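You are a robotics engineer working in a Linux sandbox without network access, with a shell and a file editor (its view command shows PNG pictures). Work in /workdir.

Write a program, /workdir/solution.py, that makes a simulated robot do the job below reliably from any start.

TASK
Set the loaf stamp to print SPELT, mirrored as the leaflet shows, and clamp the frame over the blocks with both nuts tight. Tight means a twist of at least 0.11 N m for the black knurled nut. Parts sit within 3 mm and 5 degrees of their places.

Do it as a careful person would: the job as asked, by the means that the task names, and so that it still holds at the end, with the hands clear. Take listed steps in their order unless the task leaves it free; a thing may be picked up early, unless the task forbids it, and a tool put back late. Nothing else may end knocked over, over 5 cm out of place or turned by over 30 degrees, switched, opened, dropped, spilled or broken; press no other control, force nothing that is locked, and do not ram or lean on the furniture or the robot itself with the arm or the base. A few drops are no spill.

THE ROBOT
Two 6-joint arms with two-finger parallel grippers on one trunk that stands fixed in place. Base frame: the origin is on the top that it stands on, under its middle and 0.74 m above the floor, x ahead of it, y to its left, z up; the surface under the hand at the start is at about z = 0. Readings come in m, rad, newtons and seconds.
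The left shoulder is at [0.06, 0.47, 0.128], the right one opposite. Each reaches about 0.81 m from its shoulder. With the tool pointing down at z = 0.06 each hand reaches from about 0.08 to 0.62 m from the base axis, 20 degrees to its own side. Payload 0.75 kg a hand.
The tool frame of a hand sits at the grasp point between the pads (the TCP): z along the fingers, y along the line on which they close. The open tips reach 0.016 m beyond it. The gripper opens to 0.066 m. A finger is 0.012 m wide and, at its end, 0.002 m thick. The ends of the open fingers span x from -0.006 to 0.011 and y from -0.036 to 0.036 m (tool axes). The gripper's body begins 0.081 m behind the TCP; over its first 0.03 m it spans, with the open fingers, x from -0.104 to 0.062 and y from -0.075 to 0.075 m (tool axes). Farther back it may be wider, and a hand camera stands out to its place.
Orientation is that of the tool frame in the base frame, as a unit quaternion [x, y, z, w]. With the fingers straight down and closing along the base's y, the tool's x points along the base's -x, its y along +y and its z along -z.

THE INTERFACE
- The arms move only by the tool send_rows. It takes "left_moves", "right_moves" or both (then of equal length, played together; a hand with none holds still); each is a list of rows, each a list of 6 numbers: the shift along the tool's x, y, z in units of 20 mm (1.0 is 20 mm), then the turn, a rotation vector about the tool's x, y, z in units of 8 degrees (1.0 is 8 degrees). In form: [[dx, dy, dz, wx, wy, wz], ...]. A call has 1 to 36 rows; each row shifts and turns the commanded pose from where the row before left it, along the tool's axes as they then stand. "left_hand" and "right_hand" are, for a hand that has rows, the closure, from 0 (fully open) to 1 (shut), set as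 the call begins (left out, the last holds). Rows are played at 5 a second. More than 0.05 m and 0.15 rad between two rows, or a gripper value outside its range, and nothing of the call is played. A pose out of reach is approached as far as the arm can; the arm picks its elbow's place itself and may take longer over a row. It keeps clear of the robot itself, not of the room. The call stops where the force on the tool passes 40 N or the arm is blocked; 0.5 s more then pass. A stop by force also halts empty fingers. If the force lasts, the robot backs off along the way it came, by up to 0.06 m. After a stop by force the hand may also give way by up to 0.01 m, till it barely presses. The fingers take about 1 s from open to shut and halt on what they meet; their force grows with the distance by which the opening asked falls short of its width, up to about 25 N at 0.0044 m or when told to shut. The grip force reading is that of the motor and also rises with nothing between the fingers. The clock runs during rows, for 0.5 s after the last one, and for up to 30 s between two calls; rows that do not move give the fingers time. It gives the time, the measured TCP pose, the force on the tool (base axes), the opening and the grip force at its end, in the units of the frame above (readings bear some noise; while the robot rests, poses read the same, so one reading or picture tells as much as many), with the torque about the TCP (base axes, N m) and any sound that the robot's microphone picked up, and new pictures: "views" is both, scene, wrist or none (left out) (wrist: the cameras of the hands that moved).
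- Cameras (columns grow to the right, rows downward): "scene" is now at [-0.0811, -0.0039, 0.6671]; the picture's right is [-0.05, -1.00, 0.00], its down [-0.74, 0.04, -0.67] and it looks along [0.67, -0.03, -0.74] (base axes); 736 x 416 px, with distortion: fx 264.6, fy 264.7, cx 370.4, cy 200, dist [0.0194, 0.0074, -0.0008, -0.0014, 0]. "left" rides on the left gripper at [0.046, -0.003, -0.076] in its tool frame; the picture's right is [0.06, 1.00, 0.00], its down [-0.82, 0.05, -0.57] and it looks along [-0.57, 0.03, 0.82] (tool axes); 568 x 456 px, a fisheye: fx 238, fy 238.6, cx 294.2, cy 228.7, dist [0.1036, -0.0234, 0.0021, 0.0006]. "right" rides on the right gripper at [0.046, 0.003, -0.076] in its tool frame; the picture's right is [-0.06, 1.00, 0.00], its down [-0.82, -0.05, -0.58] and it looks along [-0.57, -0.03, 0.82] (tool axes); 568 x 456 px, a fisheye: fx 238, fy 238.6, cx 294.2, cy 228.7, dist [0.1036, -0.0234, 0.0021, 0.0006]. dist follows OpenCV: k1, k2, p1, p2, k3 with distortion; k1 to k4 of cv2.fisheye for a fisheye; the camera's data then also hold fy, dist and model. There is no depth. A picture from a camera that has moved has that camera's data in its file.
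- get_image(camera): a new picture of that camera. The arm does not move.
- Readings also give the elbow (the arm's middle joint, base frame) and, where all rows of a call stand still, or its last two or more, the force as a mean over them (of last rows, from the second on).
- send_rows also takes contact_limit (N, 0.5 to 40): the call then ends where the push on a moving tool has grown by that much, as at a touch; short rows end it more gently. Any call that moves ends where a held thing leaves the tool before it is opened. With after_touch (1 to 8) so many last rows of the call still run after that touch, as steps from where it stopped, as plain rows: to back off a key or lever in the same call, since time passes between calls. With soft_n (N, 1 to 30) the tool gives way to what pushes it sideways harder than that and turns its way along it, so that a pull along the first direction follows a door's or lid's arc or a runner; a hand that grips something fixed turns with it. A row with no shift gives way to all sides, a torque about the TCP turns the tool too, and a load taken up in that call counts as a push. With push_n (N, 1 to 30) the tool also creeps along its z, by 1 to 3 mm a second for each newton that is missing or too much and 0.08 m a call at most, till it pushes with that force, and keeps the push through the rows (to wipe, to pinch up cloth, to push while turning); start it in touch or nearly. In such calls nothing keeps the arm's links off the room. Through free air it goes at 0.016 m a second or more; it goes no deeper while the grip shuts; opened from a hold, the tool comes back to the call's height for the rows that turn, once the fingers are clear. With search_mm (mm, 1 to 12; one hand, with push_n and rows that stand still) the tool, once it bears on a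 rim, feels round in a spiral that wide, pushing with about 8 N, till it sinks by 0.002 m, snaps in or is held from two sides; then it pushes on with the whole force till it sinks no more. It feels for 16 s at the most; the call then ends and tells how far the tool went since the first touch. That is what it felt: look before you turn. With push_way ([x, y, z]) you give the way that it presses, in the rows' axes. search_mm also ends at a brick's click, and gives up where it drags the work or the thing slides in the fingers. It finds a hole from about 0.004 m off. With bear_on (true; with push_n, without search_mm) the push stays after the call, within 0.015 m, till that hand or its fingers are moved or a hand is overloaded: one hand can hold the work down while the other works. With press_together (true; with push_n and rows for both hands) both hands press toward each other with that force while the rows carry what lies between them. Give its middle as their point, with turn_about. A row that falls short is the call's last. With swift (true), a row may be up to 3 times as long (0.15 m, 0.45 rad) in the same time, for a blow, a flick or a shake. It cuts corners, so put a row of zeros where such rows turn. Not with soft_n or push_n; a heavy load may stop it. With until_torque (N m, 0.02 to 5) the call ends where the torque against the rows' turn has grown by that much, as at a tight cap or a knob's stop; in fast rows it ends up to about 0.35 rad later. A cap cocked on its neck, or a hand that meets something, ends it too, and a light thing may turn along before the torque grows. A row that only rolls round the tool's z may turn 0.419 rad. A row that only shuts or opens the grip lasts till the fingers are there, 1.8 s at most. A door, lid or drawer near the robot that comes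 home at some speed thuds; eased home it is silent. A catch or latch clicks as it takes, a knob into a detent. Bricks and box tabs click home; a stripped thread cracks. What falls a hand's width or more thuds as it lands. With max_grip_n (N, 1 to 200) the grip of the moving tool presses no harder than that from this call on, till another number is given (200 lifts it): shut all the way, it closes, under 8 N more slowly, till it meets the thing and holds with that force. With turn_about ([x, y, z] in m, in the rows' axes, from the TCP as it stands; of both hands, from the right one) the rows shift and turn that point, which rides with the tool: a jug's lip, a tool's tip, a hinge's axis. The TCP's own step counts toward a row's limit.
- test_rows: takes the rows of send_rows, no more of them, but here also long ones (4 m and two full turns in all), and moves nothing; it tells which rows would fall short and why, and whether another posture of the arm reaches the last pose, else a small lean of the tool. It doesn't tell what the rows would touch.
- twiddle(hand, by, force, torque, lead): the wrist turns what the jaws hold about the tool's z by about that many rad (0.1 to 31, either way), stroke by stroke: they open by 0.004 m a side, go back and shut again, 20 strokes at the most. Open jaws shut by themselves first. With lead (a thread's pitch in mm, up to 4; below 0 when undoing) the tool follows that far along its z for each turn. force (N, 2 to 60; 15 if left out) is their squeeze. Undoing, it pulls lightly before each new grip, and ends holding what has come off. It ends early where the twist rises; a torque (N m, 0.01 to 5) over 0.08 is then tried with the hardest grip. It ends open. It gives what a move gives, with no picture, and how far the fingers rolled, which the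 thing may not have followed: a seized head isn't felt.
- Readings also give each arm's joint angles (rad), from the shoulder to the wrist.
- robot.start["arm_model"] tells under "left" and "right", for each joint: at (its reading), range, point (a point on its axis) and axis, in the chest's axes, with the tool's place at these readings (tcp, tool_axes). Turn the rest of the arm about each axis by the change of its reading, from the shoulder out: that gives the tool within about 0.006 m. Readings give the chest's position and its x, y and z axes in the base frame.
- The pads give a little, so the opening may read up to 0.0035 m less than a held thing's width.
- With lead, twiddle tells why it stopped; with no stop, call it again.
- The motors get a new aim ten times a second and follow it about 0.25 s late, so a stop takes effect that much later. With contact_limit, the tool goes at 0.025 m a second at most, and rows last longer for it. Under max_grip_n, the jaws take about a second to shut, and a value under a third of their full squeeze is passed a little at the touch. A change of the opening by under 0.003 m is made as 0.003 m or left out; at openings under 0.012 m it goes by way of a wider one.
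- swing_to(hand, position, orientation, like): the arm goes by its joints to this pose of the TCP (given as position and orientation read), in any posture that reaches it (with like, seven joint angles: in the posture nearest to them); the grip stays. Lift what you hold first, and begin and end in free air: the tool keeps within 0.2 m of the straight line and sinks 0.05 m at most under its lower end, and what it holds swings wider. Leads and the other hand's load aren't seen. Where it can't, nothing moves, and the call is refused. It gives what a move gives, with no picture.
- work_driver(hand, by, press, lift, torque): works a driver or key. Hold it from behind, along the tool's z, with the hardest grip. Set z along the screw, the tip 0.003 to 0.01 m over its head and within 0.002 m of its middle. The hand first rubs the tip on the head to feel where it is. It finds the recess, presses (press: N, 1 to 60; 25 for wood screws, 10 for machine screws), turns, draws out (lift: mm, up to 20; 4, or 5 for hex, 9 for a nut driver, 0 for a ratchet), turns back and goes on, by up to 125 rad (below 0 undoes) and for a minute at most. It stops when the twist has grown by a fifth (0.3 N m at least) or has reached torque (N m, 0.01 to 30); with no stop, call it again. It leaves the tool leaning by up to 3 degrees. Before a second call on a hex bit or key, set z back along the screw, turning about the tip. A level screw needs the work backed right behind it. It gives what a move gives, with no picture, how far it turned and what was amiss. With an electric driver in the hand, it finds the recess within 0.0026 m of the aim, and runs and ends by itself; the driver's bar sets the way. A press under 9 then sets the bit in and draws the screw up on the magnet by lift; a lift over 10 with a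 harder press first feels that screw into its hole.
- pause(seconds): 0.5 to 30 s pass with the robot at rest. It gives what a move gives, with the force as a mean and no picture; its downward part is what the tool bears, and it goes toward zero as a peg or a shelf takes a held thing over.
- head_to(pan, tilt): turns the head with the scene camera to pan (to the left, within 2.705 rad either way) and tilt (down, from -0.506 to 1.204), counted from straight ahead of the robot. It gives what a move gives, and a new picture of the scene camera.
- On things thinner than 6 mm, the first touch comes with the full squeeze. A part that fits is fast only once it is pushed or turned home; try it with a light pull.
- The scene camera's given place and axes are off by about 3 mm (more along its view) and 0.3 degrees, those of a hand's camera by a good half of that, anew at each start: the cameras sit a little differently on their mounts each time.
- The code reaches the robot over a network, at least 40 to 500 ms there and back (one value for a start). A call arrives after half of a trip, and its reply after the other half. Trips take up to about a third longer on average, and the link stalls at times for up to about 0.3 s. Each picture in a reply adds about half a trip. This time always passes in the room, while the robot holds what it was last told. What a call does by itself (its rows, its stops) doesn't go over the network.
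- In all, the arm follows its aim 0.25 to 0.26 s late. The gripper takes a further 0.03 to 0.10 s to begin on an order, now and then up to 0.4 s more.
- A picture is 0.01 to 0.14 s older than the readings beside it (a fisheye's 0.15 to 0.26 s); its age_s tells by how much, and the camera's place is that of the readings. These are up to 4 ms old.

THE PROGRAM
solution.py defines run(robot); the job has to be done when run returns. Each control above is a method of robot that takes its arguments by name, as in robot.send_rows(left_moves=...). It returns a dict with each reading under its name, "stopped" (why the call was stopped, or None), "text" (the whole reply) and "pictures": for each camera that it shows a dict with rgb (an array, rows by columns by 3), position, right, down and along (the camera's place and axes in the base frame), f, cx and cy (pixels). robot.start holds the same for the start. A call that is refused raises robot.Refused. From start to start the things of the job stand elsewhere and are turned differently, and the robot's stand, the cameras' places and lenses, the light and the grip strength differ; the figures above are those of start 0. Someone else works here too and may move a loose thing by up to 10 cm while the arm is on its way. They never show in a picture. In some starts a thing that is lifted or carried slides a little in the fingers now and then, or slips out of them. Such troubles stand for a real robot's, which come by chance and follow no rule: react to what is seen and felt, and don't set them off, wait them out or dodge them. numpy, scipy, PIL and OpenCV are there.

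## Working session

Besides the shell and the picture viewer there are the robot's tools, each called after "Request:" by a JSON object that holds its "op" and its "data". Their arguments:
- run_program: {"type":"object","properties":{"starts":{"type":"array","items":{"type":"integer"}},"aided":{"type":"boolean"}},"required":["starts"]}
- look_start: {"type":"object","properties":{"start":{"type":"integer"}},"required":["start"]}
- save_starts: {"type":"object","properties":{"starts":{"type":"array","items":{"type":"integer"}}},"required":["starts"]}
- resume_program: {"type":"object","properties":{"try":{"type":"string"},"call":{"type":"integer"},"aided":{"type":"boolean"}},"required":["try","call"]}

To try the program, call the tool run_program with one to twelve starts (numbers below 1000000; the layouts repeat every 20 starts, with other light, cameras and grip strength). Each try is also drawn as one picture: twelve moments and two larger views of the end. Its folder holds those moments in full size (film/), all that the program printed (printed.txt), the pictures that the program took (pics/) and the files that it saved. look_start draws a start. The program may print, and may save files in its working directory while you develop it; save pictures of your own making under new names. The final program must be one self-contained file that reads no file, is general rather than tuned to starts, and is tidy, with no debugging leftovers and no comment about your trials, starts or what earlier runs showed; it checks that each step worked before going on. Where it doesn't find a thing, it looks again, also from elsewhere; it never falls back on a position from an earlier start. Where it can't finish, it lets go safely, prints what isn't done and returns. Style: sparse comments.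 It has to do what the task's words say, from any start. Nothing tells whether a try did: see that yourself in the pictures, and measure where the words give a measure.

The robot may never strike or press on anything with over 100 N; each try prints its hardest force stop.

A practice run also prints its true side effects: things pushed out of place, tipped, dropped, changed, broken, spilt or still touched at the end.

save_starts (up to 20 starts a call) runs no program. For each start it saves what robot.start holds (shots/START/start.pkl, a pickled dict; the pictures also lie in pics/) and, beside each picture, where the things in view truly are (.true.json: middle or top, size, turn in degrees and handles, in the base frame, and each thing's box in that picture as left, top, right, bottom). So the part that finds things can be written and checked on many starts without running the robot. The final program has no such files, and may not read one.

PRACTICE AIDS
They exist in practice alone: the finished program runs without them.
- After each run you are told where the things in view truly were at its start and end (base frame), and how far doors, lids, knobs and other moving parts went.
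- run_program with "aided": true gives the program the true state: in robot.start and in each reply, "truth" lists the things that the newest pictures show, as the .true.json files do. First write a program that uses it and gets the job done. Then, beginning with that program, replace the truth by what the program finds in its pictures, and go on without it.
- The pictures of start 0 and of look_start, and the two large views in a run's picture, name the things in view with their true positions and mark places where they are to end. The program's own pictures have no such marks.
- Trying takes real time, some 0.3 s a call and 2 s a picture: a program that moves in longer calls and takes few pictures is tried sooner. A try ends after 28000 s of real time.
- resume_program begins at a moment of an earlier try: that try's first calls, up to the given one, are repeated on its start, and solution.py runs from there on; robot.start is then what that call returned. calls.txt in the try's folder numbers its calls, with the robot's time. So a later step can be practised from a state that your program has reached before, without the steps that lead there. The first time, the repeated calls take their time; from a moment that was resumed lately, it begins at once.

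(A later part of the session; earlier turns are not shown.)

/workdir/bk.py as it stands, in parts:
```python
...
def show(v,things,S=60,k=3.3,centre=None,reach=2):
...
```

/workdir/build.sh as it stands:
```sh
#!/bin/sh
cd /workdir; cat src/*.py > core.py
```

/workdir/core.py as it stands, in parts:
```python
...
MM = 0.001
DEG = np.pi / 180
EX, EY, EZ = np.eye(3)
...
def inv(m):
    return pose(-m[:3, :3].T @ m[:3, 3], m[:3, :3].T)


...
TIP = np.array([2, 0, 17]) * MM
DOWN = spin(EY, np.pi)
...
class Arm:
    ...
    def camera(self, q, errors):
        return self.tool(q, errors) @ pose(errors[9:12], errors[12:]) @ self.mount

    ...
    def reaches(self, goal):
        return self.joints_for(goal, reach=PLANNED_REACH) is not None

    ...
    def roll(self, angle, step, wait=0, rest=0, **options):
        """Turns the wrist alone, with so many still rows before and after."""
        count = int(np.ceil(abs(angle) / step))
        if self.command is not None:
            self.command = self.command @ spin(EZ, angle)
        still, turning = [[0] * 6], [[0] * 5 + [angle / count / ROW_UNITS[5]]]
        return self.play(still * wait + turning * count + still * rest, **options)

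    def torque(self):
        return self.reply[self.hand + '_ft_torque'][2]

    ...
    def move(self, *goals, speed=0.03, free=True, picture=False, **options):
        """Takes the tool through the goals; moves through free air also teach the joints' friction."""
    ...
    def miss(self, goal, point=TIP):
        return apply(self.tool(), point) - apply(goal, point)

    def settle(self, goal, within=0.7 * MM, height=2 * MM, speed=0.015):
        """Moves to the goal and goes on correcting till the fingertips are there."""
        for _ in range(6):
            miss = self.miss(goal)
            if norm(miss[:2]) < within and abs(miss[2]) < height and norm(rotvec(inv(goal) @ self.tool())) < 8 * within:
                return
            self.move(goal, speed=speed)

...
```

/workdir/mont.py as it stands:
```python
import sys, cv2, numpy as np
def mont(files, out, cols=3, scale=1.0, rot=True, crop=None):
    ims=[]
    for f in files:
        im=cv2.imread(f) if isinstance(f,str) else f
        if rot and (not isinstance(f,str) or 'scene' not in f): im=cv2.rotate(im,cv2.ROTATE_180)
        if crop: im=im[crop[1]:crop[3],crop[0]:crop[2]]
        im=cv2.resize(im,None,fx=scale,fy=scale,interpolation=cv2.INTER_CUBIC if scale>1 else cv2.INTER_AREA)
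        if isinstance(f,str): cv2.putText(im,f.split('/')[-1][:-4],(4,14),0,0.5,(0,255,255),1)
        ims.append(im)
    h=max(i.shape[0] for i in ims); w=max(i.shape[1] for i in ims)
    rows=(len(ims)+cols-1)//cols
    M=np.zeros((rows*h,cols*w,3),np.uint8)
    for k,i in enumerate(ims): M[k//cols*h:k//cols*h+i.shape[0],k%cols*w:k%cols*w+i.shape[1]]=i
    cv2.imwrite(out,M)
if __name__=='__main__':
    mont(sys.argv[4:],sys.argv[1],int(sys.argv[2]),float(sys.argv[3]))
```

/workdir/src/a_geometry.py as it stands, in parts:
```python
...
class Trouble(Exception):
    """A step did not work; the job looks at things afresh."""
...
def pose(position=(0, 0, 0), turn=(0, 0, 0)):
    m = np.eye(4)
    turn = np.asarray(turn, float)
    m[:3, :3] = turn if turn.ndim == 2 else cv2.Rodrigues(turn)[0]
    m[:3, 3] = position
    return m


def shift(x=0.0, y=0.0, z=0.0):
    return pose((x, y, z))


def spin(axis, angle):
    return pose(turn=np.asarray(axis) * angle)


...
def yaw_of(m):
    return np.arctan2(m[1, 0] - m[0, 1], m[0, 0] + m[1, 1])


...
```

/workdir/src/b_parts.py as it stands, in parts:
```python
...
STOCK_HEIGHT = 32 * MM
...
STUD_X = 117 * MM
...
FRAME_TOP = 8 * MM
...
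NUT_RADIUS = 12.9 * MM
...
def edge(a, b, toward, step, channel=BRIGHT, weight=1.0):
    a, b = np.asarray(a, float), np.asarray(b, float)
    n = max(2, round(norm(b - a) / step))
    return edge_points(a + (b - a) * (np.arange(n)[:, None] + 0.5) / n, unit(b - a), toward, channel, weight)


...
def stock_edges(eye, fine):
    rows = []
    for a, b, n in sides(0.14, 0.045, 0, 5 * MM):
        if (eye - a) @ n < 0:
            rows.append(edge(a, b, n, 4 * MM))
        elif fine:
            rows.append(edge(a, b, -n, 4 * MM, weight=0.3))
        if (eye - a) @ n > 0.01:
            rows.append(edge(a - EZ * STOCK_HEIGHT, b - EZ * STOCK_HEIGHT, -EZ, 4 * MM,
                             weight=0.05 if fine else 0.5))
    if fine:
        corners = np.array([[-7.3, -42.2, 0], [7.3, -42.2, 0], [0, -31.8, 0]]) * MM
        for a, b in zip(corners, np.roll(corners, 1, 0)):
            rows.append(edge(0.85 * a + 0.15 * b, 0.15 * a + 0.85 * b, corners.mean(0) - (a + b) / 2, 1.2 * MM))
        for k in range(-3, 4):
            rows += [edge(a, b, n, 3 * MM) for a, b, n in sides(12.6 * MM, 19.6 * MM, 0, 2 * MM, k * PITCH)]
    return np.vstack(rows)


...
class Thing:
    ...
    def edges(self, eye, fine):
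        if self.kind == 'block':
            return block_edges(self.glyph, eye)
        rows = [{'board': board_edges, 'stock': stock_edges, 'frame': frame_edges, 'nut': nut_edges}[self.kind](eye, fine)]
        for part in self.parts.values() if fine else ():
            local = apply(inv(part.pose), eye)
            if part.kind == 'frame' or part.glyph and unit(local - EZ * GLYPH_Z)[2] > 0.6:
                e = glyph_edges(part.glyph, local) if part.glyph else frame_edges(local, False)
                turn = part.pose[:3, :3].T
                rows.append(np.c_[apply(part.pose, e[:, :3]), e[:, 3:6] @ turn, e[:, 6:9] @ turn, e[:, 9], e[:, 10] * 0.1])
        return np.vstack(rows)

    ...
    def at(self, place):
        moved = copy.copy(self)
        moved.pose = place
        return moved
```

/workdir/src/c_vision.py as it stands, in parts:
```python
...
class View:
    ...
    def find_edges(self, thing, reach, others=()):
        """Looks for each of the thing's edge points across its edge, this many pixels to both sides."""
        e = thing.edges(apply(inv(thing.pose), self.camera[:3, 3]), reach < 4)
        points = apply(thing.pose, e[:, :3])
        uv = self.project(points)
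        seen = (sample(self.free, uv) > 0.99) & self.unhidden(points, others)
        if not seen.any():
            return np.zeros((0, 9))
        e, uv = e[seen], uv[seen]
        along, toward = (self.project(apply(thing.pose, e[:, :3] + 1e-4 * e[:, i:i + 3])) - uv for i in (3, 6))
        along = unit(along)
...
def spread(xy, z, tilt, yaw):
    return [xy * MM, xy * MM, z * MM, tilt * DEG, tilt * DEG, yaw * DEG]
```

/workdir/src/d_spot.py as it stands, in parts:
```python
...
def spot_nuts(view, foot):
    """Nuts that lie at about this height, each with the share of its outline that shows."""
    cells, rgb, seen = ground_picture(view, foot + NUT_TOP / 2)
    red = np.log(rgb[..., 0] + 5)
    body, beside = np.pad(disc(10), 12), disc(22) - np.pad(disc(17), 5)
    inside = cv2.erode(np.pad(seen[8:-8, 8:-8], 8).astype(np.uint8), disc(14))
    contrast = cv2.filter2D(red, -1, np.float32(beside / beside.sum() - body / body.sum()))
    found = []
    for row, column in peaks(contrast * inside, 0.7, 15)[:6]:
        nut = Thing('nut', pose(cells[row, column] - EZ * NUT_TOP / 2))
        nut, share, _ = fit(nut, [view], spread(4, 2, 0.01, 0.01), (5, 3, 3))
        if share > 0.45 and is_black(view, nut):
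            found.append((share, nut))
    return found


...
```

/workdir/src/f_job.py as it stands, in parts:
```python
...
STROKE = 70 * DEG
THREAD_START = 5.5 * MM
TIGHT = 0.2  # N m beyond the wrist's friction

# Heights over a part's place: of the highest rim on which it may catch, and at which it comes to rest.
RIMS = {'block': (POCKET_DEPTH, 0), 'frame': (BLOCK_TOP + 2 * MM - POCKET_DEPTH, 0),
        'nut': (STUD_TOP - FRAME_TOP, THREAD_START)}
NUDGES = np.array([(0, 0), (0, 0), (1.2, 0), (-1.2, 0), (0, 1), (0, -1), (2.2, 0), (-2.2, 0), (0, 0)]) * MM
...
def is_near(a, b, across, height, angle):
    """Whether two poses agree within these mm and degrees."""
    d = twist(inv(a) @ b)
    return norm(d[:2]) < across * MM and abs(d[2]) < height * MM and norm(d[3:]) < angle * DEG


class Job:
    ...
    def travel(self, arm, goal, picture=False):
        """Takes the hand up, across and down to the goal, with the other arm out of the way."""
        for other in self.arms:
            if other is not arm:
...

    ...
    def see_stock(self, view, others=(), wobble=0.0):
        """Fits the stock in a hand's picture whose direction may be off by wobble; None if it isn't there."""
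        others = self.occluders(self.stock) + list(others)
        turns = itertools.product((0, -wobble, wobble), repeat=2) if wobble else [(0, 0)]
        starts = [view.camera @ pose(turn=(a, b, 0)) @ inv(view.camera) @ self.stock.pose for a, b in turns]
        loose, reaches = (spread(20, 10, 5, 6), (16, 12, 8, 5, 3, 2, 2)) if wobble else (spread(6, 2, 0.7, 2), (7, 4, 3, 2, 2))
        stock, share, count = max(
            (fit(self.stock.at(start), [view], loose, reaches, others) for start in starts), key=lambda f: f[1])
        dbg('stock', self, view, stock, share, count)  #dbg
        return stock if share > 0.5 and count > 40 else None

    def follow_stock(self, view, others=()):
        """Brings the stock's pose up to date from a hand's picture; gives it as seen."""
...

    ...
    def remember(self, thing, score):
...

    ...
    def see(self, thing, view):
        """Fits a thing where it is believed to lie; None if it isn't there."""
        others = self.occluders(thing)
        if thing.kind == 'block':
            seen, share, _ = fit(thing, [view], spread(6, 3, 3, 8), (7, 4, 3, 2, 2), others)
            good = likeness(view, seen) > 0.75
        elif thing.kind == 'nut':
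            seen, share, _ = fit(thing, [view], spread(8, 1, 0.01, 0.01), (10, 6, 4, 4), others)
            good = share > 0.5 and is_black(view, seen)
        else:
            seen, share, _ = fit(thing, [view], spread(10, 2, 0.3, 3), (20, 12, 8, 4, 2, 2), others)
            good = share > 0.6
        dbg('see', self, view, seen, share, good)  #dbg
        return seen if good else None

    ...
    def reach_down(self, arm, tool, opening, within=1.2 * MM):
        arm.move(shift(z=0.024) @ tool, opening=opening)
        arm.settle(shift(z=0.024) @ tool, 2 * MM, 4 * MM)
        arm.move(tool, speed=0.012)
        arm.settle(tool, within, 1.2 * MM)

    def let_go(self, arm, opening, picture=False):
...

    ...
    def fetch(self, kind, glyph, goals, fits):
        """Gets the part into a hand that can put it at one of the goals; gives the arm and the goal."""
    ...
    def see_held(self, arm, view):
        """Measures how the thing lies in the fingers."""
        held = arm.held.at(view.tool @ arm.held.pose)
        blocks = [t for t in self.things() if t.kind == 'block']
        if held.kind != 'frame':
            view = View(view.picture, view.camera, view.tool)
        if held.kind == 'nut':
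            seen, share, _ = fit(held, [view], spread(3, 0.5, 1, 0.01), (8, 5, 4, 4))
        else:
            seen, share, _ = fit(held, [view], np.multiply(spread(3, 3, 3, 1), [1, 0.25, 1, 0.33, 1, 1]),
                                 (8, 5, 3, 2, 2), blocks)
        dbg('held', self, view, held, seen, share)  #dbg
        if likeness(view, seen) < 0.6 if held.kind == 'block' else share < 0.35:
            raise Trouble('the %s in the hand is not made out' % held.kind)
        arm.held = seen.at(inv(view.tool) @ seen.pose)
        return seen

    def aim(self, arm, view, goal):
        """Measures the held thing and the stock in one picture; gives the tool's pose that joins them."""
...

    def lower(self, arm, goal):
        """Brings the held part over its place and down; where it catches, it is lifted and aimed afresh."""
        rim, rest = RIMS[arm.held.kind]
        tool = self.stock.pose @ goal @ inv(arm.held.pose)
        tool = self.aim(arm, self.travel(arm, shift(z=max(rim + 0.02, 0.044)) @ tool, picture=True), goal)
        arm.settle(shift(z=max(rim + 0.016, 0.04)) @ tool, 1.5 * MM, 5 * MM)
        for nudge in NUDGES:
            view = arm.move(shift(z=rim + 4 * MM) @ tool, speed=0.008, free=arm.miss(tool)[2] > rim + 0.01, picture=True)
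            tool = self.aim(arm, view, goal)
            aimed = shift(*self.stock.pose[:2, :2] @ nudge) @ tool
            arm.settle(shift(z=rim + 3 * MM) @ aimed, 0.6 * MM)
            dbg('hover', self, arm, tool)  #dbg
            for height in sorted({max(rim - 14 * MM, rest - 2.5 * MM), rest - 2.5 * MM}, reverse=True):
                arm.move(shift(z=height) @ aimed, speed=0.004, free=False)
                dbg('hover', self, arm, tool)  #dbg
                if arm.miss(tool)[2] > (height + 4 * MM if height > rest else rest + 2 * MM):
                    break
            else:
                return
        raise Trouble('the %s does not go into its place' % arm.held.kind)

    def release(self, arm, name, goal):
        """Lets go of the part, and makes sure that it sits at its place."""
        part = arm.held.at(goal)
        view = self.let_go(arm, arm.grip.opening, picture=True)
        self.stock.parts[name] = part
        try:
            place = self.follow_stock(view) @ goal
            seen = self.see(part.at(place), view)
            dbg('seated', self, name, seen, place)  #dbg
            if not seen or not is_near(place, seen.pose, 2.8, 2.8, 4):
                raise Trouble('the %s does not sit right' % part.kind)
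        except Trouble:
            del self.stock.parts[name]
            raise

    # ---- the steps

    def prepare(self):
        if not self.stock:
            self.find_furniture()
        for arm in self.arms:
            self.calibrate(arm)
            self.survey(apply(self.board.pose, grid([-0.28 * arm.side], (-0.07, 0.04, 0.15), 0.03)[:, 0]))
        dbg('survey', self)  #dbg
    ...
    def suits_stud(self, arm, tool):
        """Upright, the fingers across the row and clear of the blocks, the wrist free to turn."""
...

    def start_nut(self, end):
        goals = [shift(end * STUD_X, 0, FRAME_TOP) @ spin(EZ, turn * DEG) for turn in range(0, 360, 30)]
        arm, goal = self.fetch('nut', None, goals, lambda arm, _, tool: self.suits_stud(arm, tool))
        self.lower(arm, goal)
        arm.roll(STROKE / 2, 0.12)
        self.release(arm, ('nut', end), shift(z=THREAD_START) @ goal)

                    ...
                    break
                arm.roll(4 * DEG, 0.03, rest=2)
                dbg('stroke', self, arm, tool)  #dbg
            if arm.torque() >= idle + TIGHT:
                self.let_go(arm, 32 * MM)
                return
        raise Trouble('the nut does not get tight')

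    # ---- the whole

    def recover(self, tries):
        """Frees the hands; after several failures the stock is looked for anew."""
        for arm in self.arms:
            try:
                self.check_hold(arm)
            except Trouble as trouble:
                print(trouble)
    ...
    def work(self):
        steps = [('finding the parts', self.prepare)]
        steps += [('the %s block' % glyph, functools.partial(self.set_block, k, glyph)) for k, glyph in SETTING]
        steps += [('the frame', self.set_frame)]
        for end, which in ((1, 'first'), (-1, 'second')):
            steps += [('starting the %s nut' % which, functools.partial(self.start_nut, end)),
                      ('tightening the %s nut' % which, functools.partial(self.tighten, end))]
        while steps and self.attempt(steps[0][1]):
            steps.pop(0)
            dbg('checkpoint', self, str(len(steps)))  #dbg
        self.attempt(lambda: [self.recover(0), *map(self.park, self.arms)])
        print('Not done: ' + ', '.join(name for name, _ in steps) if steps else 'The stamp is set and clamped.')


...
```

```bash
cd /workdir/runs/020_start3; grep -n -B4 -A3 "missed" log.txt | cut -c1-150; awk -F'[][]' '$2>=156 && $2<=285' log.txt | cut -c1-190
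```

```text
104-[103]   grip w 28.8 miss [0.6 0.5 0.6]
105-[107] PLAN block L at [255.   7.  12.] left turn 0 lean 0 cost 0.0 to [367.  94.  34.] final
106-[109]   see block L 0.77 like 0.96 True letter-l b d[ 1.1 -3.6  0.3] yaw -0.2 tilt 0.7/0
107-[114]   grip w 0.0 miss [ 0.2  0.5 -0.1]
108:[116] PRINT the fingers missed the block
109-[118] PLAN block L at [257.   7.  12.] left turn 0 lean 0 cost 0.0 to [367.  94.  34.] final
110-[119]   see block L 0.00 like 0.19 False letter-l b d[-11.2  62.7   0.3] yaw -0.4 tilt 0.2/0
111-[119] PRINT the block is not where it was
[156]   stock 0.90 432 [0.2 0.2 0. ][-0.1 -0.   0. ] walnut sta d[ 1.3 -2.7  0. ] yaw 0.2 tilt 0.1/0
[156]   see block T 0.91 like 0.93 True letter-t b d[ 0.3 -2.8  0.9] yaw -0.1 tilt 0.4/0
[156]   SEATED -2 [0.1 0.  0.3][-0.2  0.2 -0.2]
[156] checkpoint 5
[156] PLAN frame None at [490. 133.  12.] left turn 0 lean 0 cost 0.0 to [366.  67.  44.] final
[157]   see frame None 0.99  True keeper fra d[-0.3 -1.2 -0.6] yaw -0.1 tilt 0.1/0
[162]   grip w 53.5 miss [ 0.3 -0.5  1.4]
[163]   held 0.63  [-1.1  0.   0.8][ 0.7 -0.1 -0.1] keeper fra d[ 0.7 -2.4 -0.3] yaw 0.2 tilt 0.6/1
[163]   stock 0.90 451 [-0.3 -0.6 -0.8][-0.4 -0.   0. ] walnut sta d[ 0.6 -2.4 -0.8] yaw 0.2 tilt 0.4/0
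[165]   held 0.81  [-0.9  0.2  0.3][-0.4 -0.2 -0.1] keeper fra d[ 1.  -1.6 -0.1] yaw 0.1 tilt 0.9/2
[165]   stock 0.87 489 [-0.6 -0.  -0.3][-0.4  0.3 -0. ] walnut sta d[ 0.6 -1.7 -0.3] yaw 0.2 tilt 0.4/0
[167]   hover [ 0.3  0.3 29.2][ 0.1 -0.1  0.1] F [1.4, -1.0, -1.2]
[168]   hover [0.3 0.2 9.8][-0.   0.1 -0.2] F [0.0, -0.7, -3.1]
[169]   hover [ 0.3  1.2 -0. ][0.3 0.  0.1] F [4.8, -7.1, 5.8]
[171]   stock 0.93 620 [ 0.7  0.7 -0.1][-0.2  0.2 -0. ] walnut sta d[ 1.4 -2.4 -0.1] yaw 0.2 tilt 0.3/0
[171]   see frame None 0.99  True keeper fra d[ 0.9 -1.7  0.1] yaw 0.3 tilt 0.2/0
[171]   SEATED frame [0.3 0.5 0.2][ 0.  -0.2  0.1]
[171] checkpoint 4
[171] PLAN nut None at [ 367. -187.   10.] right turn 0 lean 0 cost 0.0 to [367. -49.  52.] final
[173]   see nut None 0.99  True black knur d[ 3.8 -2.8 -1.5] yaw 66.0 tilt 0.0/0
[176]   grip w 25.7 miss [0.7 0.2 0.3]
[177]   held 0.85  [ 0.3 -0.2  0.1][ 0.   0.2 -0. ] black knur d[ 1.1 -1.4 -1.9] yaw 66.2 tilt 0.3/1
[177]   stock 0.86 363 [ 0.1  0.2 -0.4][ 0.  -0.1 -0. ] walnut sta d[ 1.6 -2.6 -0.4] yaw 0.1 tilt 0.1/0
[178]   held 0.40  [ 0.1 -0.3  0.4][-0.3  0.1  0. ] black knur d[ 1.3 -1.9 -1.4] yaw 66.1 tilt 0.5/1
[178]   stock 0.87 234 [ 0.5 -0.1 -0.7][ 0.1 -0.2 -0. ] walnut sta d[ 1.5 -3.1 -0.7] yaw 0.1 tilt 0.2/0
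[179]   hover [-0.  -0.4 14.4][-0.  -0.1 -0.1] F [4.7, 5.1, 1.2]
[180]   hover [1.6 0.1 5.1][-0.4 -0.4  0.2] F [-3.7, -4.0, -4.4]
[183]   stock 0.79 178 [-2.1 -0.9 -0. ][-0.1 -0.1 -0.2] walnut sta d[ 0.6  0.  -0. ] yaw -0.0 tilt 0.2/0
[183]   see nut None 0.61  True black knur d[ 1.8 -2.5 -0.6] yaw -78.0 tilt 0.2/0
[183]   SEATED ('nut', 1) [-1.6 -0.2 -0.9][-0. -0. -0.]
[183] checkpoint 3
[184]   stock 0.77 456 [-2.5  0.2 -0.7][-0.2 -0.3  0. ] walnut sta d[ 0.8  2.5 -0.7] yaw -0.0 tilt 0.3/0
[189]   stroke [-0.5 -0.1  0.4][ 0.  -0.2 34.2] w 25.3 T 0.06 
[191]   stroke [-0.1  0.7  0.6][-0. -0. 35.] w 25.3 T 0.01 
[193]   stroke [-0.6  0.3 -0.6][ 0.1 -0.1 35.1] w 25.3 T 0.03 
[195]   stroke [-0.  -0.8 -0.5][ 0.  -0.2 35.4] w 25.7 T 0.04 
[197]   stroke [-0.3  0.9 -0.2][-0.1 -0.1 34.8] w 25.5 T 0.03 
[199]   stroke [ 0.6  0.2 -0.6][ 0.1  0.1 35.1] w 25.1 T 0.04 
[201]   stroke [ 0.   0.5 -0.6][ 0.  -0.  34.9] w 25.7 T 0.04 
[203]   stroke [-0.  -0.2 -0.7][-0.  -0.2 35.1] w 25.5 T 0.04 
[205]   stroke [ 0.1 -0.  -0.4][-0.  -0.2 35. ] w 25.1 T -0.02 
[207]   stroke [-0.2  0.2 -0.4][-0.  -0.2 35. ] w 25.7 T 0.02 
[209]   stroke [-0.1  0.2 -0.5][-0.  -0.2 35.1] w 25.7 T -0.01 
[211]   stroke [-0.3  0.7 -0.3][-0.1 -0.2 35. ] w 25.1 T 0.04 
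[213]   stroke [ 0.1  0.5 -0.3][ 0.  -0.1 34.9] w 25.7 T 0.01 
[215]   stroke [-0.1  0.5 -0.5][-0.  -0.1 35. ] w 25.7 T 0.07 
[217]   stroke [-0.2  0.5 -0.6][-0.  -0.2 35.3] w 25.1 T 0.02 
[219]   stroke [-0.2  0.2 -0.6][-0.  -0.2 34.9] w 25.7 T 0.06 
[221]   stroke [-0.3  0.3 -0.8][ 0.  -0.3 35.1] w 25.7 T 0.05 
[223]   stroke [ 0.2  0.6 -1. ][ 0.  -0.1 35. ] w 25.1 T 0.08 
[225]   stroke [-0.3  0.4 -1.2][ 0.  -0.2 35. ] w 25.5 T 0.03 
[227]   stroke [-0.2  0.6 -0.8][-0.  -0.2 35.1] w 25.7 T 0.06 
[229]   stroke [-0.3  0.5 -0.8][-0.  -0.1 34.8] w 25.1 T 0.1 
[231]   stroke [-0.7  0.  -0.9][-0.  -0.4 35.1] w 25.5 T 0.03 
[233]   stroke [-0.4  0.5 -0.9][ 0.  -0.2 35.1] w 25.7 T 0.06 
[235]   stroke [-0.   0.7 -1. ][-0.  -0.1 34.9] w 25.3 T 0.05 
[237]   stroke [-0.1  0.7 -0.9][ 0.  -0.2 34.9] w 25.5 T 0.06 
[239]   stroke [-0.1  0.6 -1. ][-0.  -0.2 35.2] w 25.7 T 0.06 
[241]   stroke [-0.   1.3 -1. ][-0.1 -0.  34.9] w 25.3 T 0.02 
[243]   stroke [-0.1  1.  -1.3][-0.  -0.  34.9] w 25.3 T 0.05 
[245]   stroke [-0.5  0.2 -1.3][-0.1 -0.3 35.2] w 25.7 T 0.0 
[247]   stroke [-0.   0.6 -1.1][-0.  -0.2 35.1] w 25.3 T -0.01 
[249]   stroke [-0.1  0.1 -1.3][ 0.  -0.3 35. ] w 25.7 T 0.11 
[250]   stroke [-0.2  0.1 -1.2][-0.  -0.3 38.8] w 25.7 T 0.13 
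[251]   stroke [-0.2  0.  -1.2][-0.  -0.2 42.9] w 25.7 T 0.14 
[252]   stroke [-0.2 -0.1 -1.3][-0.1 -0.2 46.8] w 25.7 T 0.2 
[253]   stroke [-0.1  0.1 -1.2][-0.1 -0.2 50.5] w 25.7 T 0.22 
[254]   stroke [-0.2 -0.  -1.4][-0.  -0.2 54.5] w 25.5 T 0.17 
[255]   stroke [ 0.  -0.  -1.2][-0.  -0.2 58.6] w 25.3 T 0.13 
[256]   stroke [-0.  -0.  -1.3][-0.1 -0.2 62.3] w 25.3 T 0.24 
[257]   stroke [ 0.1  0.2 -1.3][-0.  -0.1 66.1] w 25.1 T 0.3 
[259] checkpoint 2
[259] PLAN nut None at [ 522. -275.   12.] right turn 180 lean 0 cost 0.0 to [255.   7.  12.] RELAY
[260]   see nut None 0.85  True black knur d[ 4.6 -1.2  0.7] yaw 9.0 tilt 0.0/0
[269]   grip w 25.5 miss [0.2 0.4 0. ]
[273] PLAN nut None at [255.   7.  12.] left turn 0 lean 0 cost 0.0 to [366. 189.  52.] final
[275]   see nut None 1.00  True black knur d[ 0.9 -3.3 -1. ] yaw 11.0 tilt 0.0/0
[279]   grip w 25.3 miss [ 1.2 -1.9  1.1]
[280]   held 0.56  [ 0.6  0.2 -0. ][ 0.1 -0.   0. ] black knur d[-0.1 -2.4  0.1] yaw 12.0 tilt 0.1/0
[280]   stock 0.87 321 [ 0.9 -0.7 -0.6][-0.1  0.2 -0.4] walnut sta d[ 0.1 -2.3 -0.6] yaw -0.4 tilt 0.2/0
[283]   held 0.29  [ 0.7  0.1 -0.1][ 0.1 -0.1 -0. ] black knur d[ 0.5 -3.8 -0.1] yaw 11.6 tilt 0.0/0
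[283] PRINT the nut in the hand is not made out
```

```bash
cd /workdir/runs/020_start3; python3 - <<'EOF'
import sys; sys.path.insert(0,'/workdir')
from mont import mont
mont(['ov/178_stock.jpg','ov/183_stock.jpg','ov/184_stock.jpg','ov/183_see.jpg','ov/280_held.jpg','ov/283_held.jpg'],'/tmp/m.png',3,1.0,True,(330,170,850,760))
EOF
```

```text
(no output)
```

View /tmp/m.png

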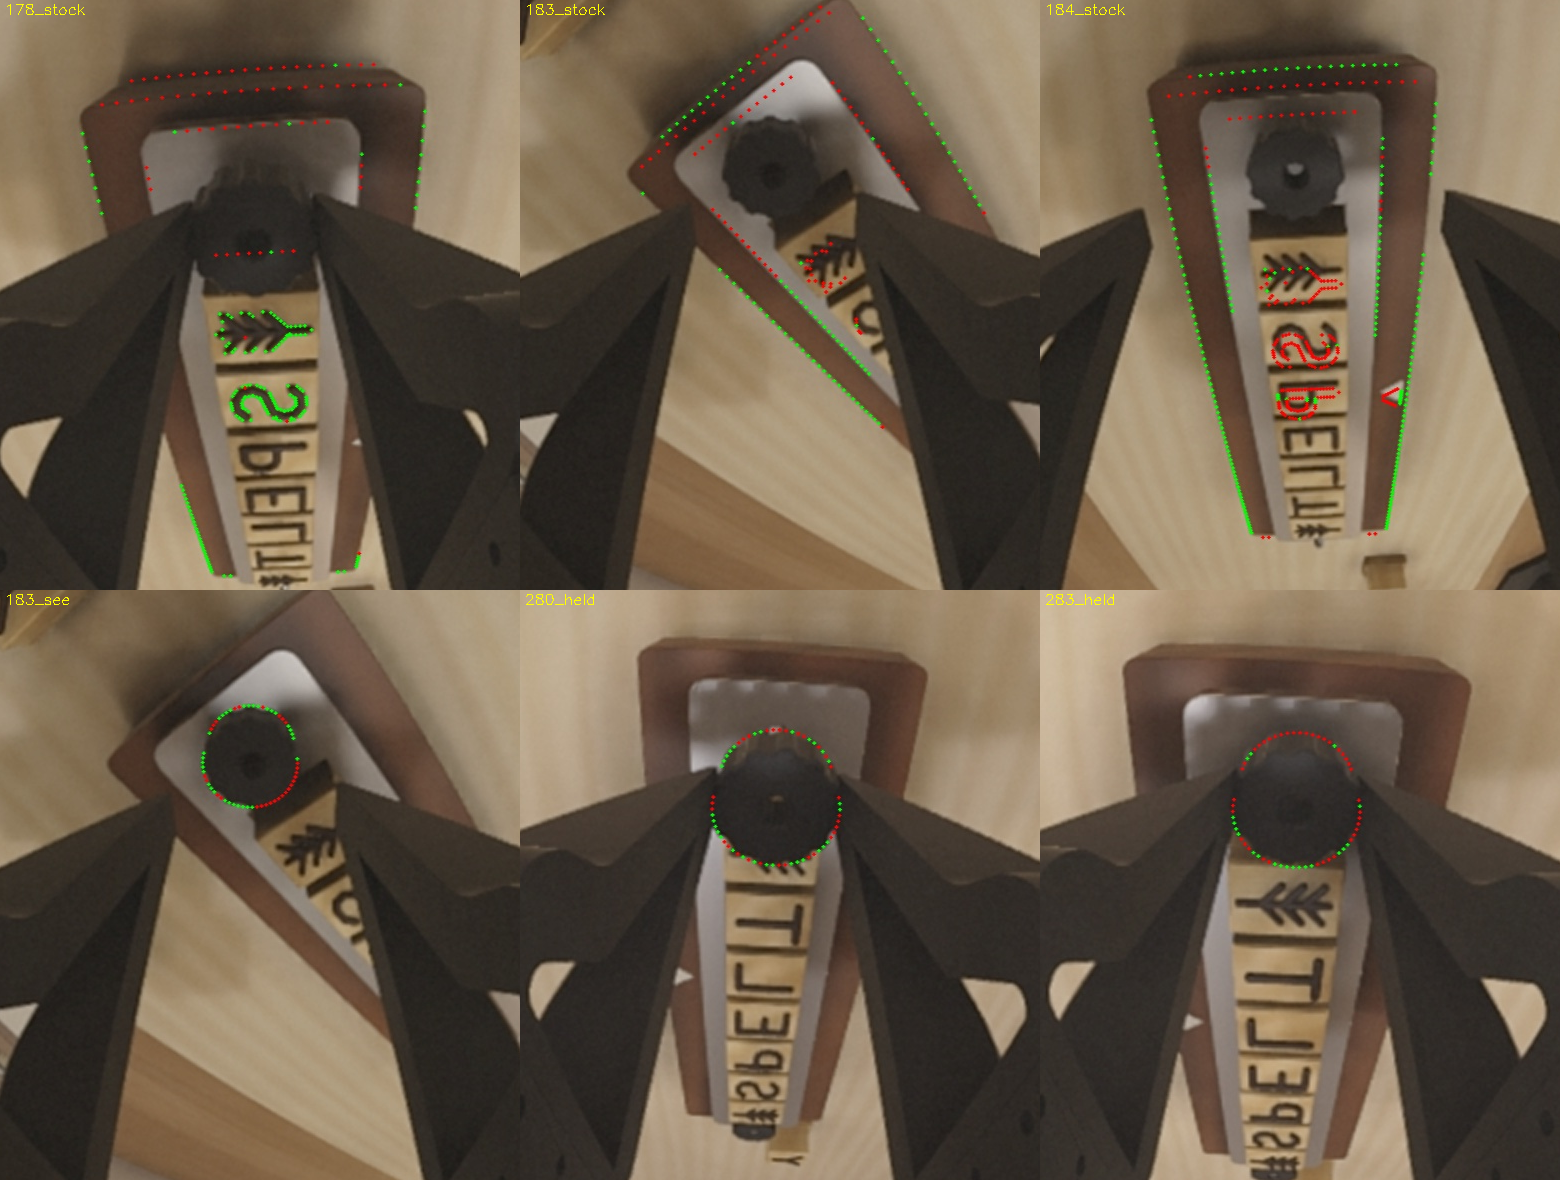

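```bash
cd /workdir; cat > ed.py <<'EOF'
def sub(name,*pairs):
    p='/workdir/src/'+name if not name.startswith('/') else name; s=open(p).read()
    for a,b in zip(pairs[::2],pairs[1::2]):
        if isinstance(a,tuple):
            i=s.index(a[0]); j=s.index(a[1],i) if a[1] else len(s); s=s[:i]+b+s[j:]
        else:
            assert s.count(a)==1,(s.count(a),a); s=s.replace(a,b)
    open(p,'w').write(s)
EOF
python3 - <<'EOF'
from ed import sub
sub('c_vision.py',"self.camera[:3, 3]), reach < 4)","self.camera[:3, 3]), reach < (4 if self.tool is None else 7))")
sub('b_parts.py',"e[:, 10] * 0.1]","e[:, 10] * 0.2]",
"""        if (eye - a) @ n > 0.01:
            rows.append(edge(a - EZ * STOCK_HEIGHT, b - EZ * STOCK_HEIGHT, -EZ, 4 * MM,
                             weight=0.05 if fine else 0.5))""","""        if (eye - a) @ n > 0.01 and not fine:
            rows.append(edge(a - EZ * STOCK_HEIGHT, b - EZ * STOCK_HEIGHT, -EZ, 4 * MM, weight=0.5))""")
sub('d_spot.py',"spread(4, 2, 0.01, 0.01), (5, 3, 3))","spread(4, 0.1, 0.01, 0.01), (5, 3, 3))")
sub('f_job.py',"(spread(6, 2, 0.7, 2), (7, 4, 3, 2, 2))","(spread(4, 2, 0.7, 2), (6, 4, 3, 2, 2))",
"spread(8, 1, 0.01, 0.01), (10, 6, 4, 4)","spread(8, 0.1, 0.01, 0.01), (10, 6, 4, 4)",
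"spread(3, 0.5, 1, 0.01), (8, 5, 4, 4))","spread(3, 0.2, 1, 0.01), (8, 5, 4, 4))",
"""        arm.move(tool, speed=0.012)
        arm.settle(tool, within, 1.2 * MM)
""","""        arm.move(tool, speed=0.012, free=False)
        if arm.miss(tool)[2] > 7 * MM:
            raise Trouble('something is under the fingers')
        arm.settle(tool, within, 1.2 * MM)
""",
("    def lower(self","    # ---- the steps"),'''    def lower(self, arm, goal):
        """Brings the held part over its place and down; where it catches, it is lifted and aimed afresh."""
        rim, rest = RIMS[arm.held.kind]
        for nudge in NUDGES:
            tool = self.stock.pose @ goal @ inv(arm.held.pose)
            tool = self.aim(arm, self.travel(arm, shift(z=0.044) @ tool, picture=True), goal)
            arm.settle(shift(z=0.04) @ tool, 2 * MM, 6 * MM)
            view = arm.move(shift(z=rim + 4 * MM) @ tool, speed=0.01, picture=True)
            if arm.held.kind != 'nut':
                tool = self.aim(arm, view, goal)
            aimed = shift(*self.stock.pose[:2, :2] @ nudge) @ tool
            arm.settle(shift(z=rim + 3 * MM) @ aimed, 0.6 * MM)
            dbg('hover', self, arm, tool)  #dbg
            for height in sorted({max(rim - 14 * MM, rest - 2.5 * MM), rest - 2.5 * MM}, reverse=True):
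                arm.move(shift(z=height) @ aimed, speed=0.004, free=False)
                dbg('hover', self, arm, tool)  #dbg
                if arm.miss(tool)[2] > (height + 4 * MM if height > rest else rest + 2 * MM):
                    break
            else:
                return
            arm.move(shift(z=rim + 5 * MM) @ aimed, speed=0.006, free=False)
        raise Trouble('the %s does not go into its place' % arm.held.kind)

    def release(self, arm, name, goal):
        """Lets go of the part, and makes sure that it sits at its place."""
        part = self.stock.parts[name] = arm.held.at(goal)
        view, seen = self.let_go(arm, arm.grip.opening, picture=True), None
        for again in (True, False):
            stock = self.see_stock(view)
            seen = self.see(part.at((stock or self.stock).pose @ goal), view) or seen
            dbg('seated', self, name, seen, (stock or self.stock).pose @ goal)  #dbg
            if stock and seen and is_near(stock.pose @ goal, seen.pose, 2.5, 2.5, 4):
                return
            if again:
                view = self.travel(arm, arm.tool() @ shift(-0.03, 0, -0.015), picture=True)
        del self.stock.parts[name]
        if seen:
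            self.remember(seen, 0.9)
        raise Trouble('the %s does not sit right' % part.kind)

''',
("    def start_nut(self","    # ---- the whole"),'''    def set_nut(self, end):
        if ('nut', end) not in self.stock.parts:
            goals = [shift(end * STUD_X, 0, FRAME_TOP) @ spin(EZ, turn * DEG) for turn in range(0, 360, 30)]
            arm, goal = self.fetch('nut', None, goals, lambda arm, _, tool: self.suits_stud(arm, tool))
            self.lower(arm, goal)
            arm.roll(STROKE / 2, 0.12)
            self.stock.parts['nut', end], arm.held = arm.held.at(goal), None
            arm.roll(-STROKE / 2, 0.3, wait=3, opening=NUT_OPENING)
        self.tighten(end, *self.straddle(end))

    def straddle(self, end):
        """Brings open fingers down on both sides of the nut on this stud."""
        def tool_at(stock, turn):
            return stock @ shift(end * STUD_X, 0, FRAME_TOP + 6 * MM) @ spin(EZ, turn) @ DOWN @ shift(z=-TIP[2])

        ways = [(arm, turn) for arm in self.arms for turn in (0, np.pi)
                if self.suits_stud(arm, tool_at(self.stock.pose, turn))
                and arm.reaches(shift(z=0.04) @ tool_at(self.stock.pose, turn))]
        if not ways:
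            raise Trouble('the nut cannot be reached')
        arm, turn = min(ways, key=lambda way: way[0] in self.parked)
        view = self.travel(arm, shift(z=0.04) @ tool_at(self.stock.pose, turn), picture=True)
        tool = tool_at(self.follow_stock(view), turn)
        self.reach_down(arm, tool, NUT_OPENING + 4 * MM, 0.8 * MM)
        return arm, tool

    def tighten(self, end, arm, tool):
        """Runs the nut down in short strokes that keep the fingers off the blocks, then draws it tight."""
        def turned():
            return yaw_of(inv(tool) @ arm.tool())

        readings = [0.05]
        for _ in range(50):
            if arm.command is None:
                arm.move(tool, speed=0.008, free=False, opening=NUT_OPENING)
            arm.roll(-STROKE / 2 - turned(), 0.4, wait=3, opening=NUT_OPENING)
            idle = np.median(readings)
            bearing = readings[-1] > idle + 0.07
            arm.roll(4 * DEG if bearing else STROKE, 0.14, wait=4, opening=0, until_torque=0.1)
            dbg('stroke', self, arm, tool)  #dbg
            if abs(arm.width - 2 * NUT_RADIUS) > 3 * MM:
                if arm.width < 10 * MM:
                    del self.stock.parts['nut', end]
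                raise Trouble('the fingers missed the nut')
            felt = [idle, arm.torque()]
            while felt[-1] + felt[-2] > 2 * idle + 0.04 and turned() < STROKE / 2 - 2 * DEG and len(felt) < 20:
                arm.roll(3 * DEG, 0.03, rest=2)
                dbg('stroke', self, arm, tool)  #dbg
                felt.append(arm.torque())
                if np.mean(felt[-2:]) > idle + TIGHT:
                    self.let_go(arm, NUT_OPENING)
                    return
            readings.append(felt[-1])
        raise Trouble('the nut does not get tight')

''',
"""        for end, which in ((1, 'first'), (-1, 'second')):
            steps += [('starting the %s nut' % which, functools.partial(self.start_nut, end)),
                      ('tightening the %s nut' % which, functools.partial(self.tighten, end))]
""","""        steps += [('the %s nut' % which, functools.partial(self.set_nut, end)) for which, end in (('first', 1), ('second', -1))]
""",
"THREAD_START = 5.5 * MM\n","THREAD_START = 5.5 * MM\nNUT_OPENING = 32 * MM\n")
EOF
./build.sh; python3 -c "import core"; cat > show.sh <<'EOF'
#!/bin/sh
# show.sh run from to
awk -F'[][]' -v a=$2 -v b=$3 '$2>=a && $2<=b' /workdir/runs/$1*/log.txt | cut -c1-${4:-170}
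EOF
chmod +x show.sh
```

```text
(no output)
```

Request:
{"op": "run_program", "data": {"starts": [1,2], "aided": true}}

```text
start 1: the program ran to its end; ended at 555 s after 194 calls; force stops 0; side effects: none; picture: runs/021_start1/film.png
truly, at the start (base frame, m): walnut stamp stock middle [0.365, 0.07, 0.038], turned -90.0 degrees; letter-p block middle [0.329, 0.276, 0.031], turned 24.0 degrees; wheat-ear block middle [0.445, 0.24, 0.031], turned -41.0 degrees; letter-t block middle [0.539, 0.273, 0.03], turned 81.0 degrees; letter-l block middle [0.326, -0.14, 0.03], turned -66.0 degrees; wheat-ear block middle [0.319, -0.239, 0.031], turned -97.0 degrees; letter-s block middle [0.432, -0.238, 0.031], turned -38.0 degrees; letter-e block middle [0.381, 0.387, 0.03], turned 3.0 degrees; keeper frame middle [0.478, 0.071, 0.016], turned 92.0 degrees; black knurled nut middle [0.475, -0.142, 0.019], turned -90.0 degrees; black knurled nut middle [0.487, -0.096, 0.019], turned -172.0 degrees; letter-y block middle [0.39, -0.13, 0.031], turned -94.0 degrees; loaf stamp board middle [0.37, 0.07, 0.006], turned -90.0 degrees; letter-o block middle [0.31, 0.335, 0.031], turned -93.0 degrees; loaf stamp leaflet middle [0.645, -0.17, 0.133], turned -90.0 degrees
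truly, at the end (base frame, m): walnut stamp stock middle [0.365, 0.07, 0.038], turned -90.0 degrees; letter-p block middle [0.365, 0.042, 0.053], turned -90.0 degrees; wheat-ear block middle [0.366, 0.154, 0.053], turned -90.0 degrees; letter-t block middle [0.365, 0.126, 0.052], turned -90.0 degrees; letter-l block middle [0.366, 0.098, 0.052], turned -90.0 degrees; wheat-ear block middle [0.366, -0.014, 0.053], turned -90.0 degrees; letter-s block middle [0.365, 0.014, 0.053], turned -90.0 degrees; letter-e block middle [0.365, 0.07, 0.052], turned -90.0 degrees; keeper frame middle [0.428, 0.054, 0.055], turned 155.0 degrees; black knurled nut middle [0.475, -0.142, 0.019], turned -90.0 degrees; black knurled nut middle [0.487, -0.096, 0.019], turned -172.0 degrees; letter-o block middle [0.31, 0.335, 0.031], turned -93.0 degrees; letter-y block middle [0.39, -0.13, 0.031], turned -94.0 degrees; loaf stamp board middle [0.37, 0.07, 0.006], turned -90.0 degrees; dark trug handle middle [0.425, 0.69, 0.008], turned -90.0 degrees; napkin middle [0.548, -0.566, 0.026], its own corners [[0.475, -0.494, 0.001], [0.531, -0.618, 0.001], [0.5, -0.659, 0.01], [0.69, -0.5, 0.003]], 23% lying open
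the block is not where it was
the left arm stopped: stopped in row 16 (left hand): the held thing left the tool; the commanded pose is now the measured one
the frame slipped from the fingers
the left arm stopped: out of reach
the left arm stopped: out of reach
the left arm stopped: out of reach
the left arm stopped: out of reach
the left arm stopped: out of reach
the left arm stopped: out of reach
the left arm stopped: out of reach
Not done: the frame, the first nut, the second nut
calls 194 t 554.7 cpu 27 10:22 9:34 8:55 7:71 6:94 5:105 4:129 3:145

start 2: the program ran to its end; ended at 1627 s after 723 calls; force stops 0; side effects: none; picture: runs/021_start2/film.png
truly, at the start (base frame, m): walnut stamp stock middle [0.365, 0.07, 0.038], turned -90.0 degrees; letter-p block middle [0.31, 0.27, 0.031], turned -90.0 degrees; wheat-ear block middle [0.516, 0.365, 0.031], turned -67.0 degrees; letter-t block middle [0.442, 0.352, 0.03], turned -73.0 degrees; letter-l block middle [0.31, -0.13, 0.03], turned -88.0 degrees; wheat-ear block middle [0.309, -0.284, 0.031], turned 131.0 degrees; letter-s block middle [0.402, -0.256, 0.031], turned 96.0 degrees; letter-e block middle [0.353, 0.414, 0.03], turned 174.0 degrees; keeper frame middle [0.479, 0.092, 0.016], turned -103.0 degrees; black knurled nut middle [0.439, -0.079, 0.019], turned 12.0 degrees; black knurled nut middle [0.417, -0.191, 0.019], turned 134.0 degrees; letter-y block middle [0.39, -0.13, 0.031], turned -94.0 degrees; loaf stamp board middle [0.37, 0.07, 0.006], turned -90.0 degrees; letter-o block middle [0.31, 0.335, 0.031], turned -93.0 degrees; loaf stamp leaflet middle [0.645, -0.17, 0.133], turned -90.0 degrees
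truly, at the end (base frame, m): walnut stamp stock middle [0.364, 0.072, 0.038], turned -91.0 degrees; letter-p block middle [0.364, 0.044, 0.053], turned -91.0 degrees; wheat-ear block middle [0.364, 0.156, 0.053], turned -91.0 degrees; letter-t block middle [0.364, 0.128, 0.052], turned -90.0 degrees; letter-l block middle [0.364, 0.1, 0.052], turned -91.0 degrees; wheat-ear block middle [0.363, -0.011, 0.053], turned -91.0 degrees; letter-s block middle [0.363, 0.017, 0.053], turned 89.0 degrees; letter-e block middle [0.364, 0.072, 0.052], turned -91.0 degrees; keeper frame middle [0.364, 0.072, 0.048], turned 90.0 degrees; black knurled nut middle [0.363, -0.044, 0.058], turned 80.0 degrees; black knurled nut middle [0.365, 0.188, 0.058], turned 15.0 degrees; letter-o block middle [0.31, 0.335, 0.031], turned -93.0 degrees; letter-y block middle [0.39, -0.13, 0.031], turned -94.0 degrees; loaf stamp board middle [0.37, 0.07, 0.006], turned -90.0 degrees; napkin middle [0.548, -0.566, 0.026], its own corners [[0.475, -0.494, 0.001], [0.531, -0.618, 0.001], [0.5, -0.659, 0.01], [0.69, -0.5, 0.003]], 23% lying open; dark trug handle middle [0.425, 0.69, 0.008], turned -90.0 degrees
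the nut does not get tight
the nut does not get tight
The stamp is set and clamped.
calls 723 t 1626.8 cpu 22 10:22 9:33 8:43 7:58 6:73 5:85 4:106 3:117 2:131 1:469 0:722
```

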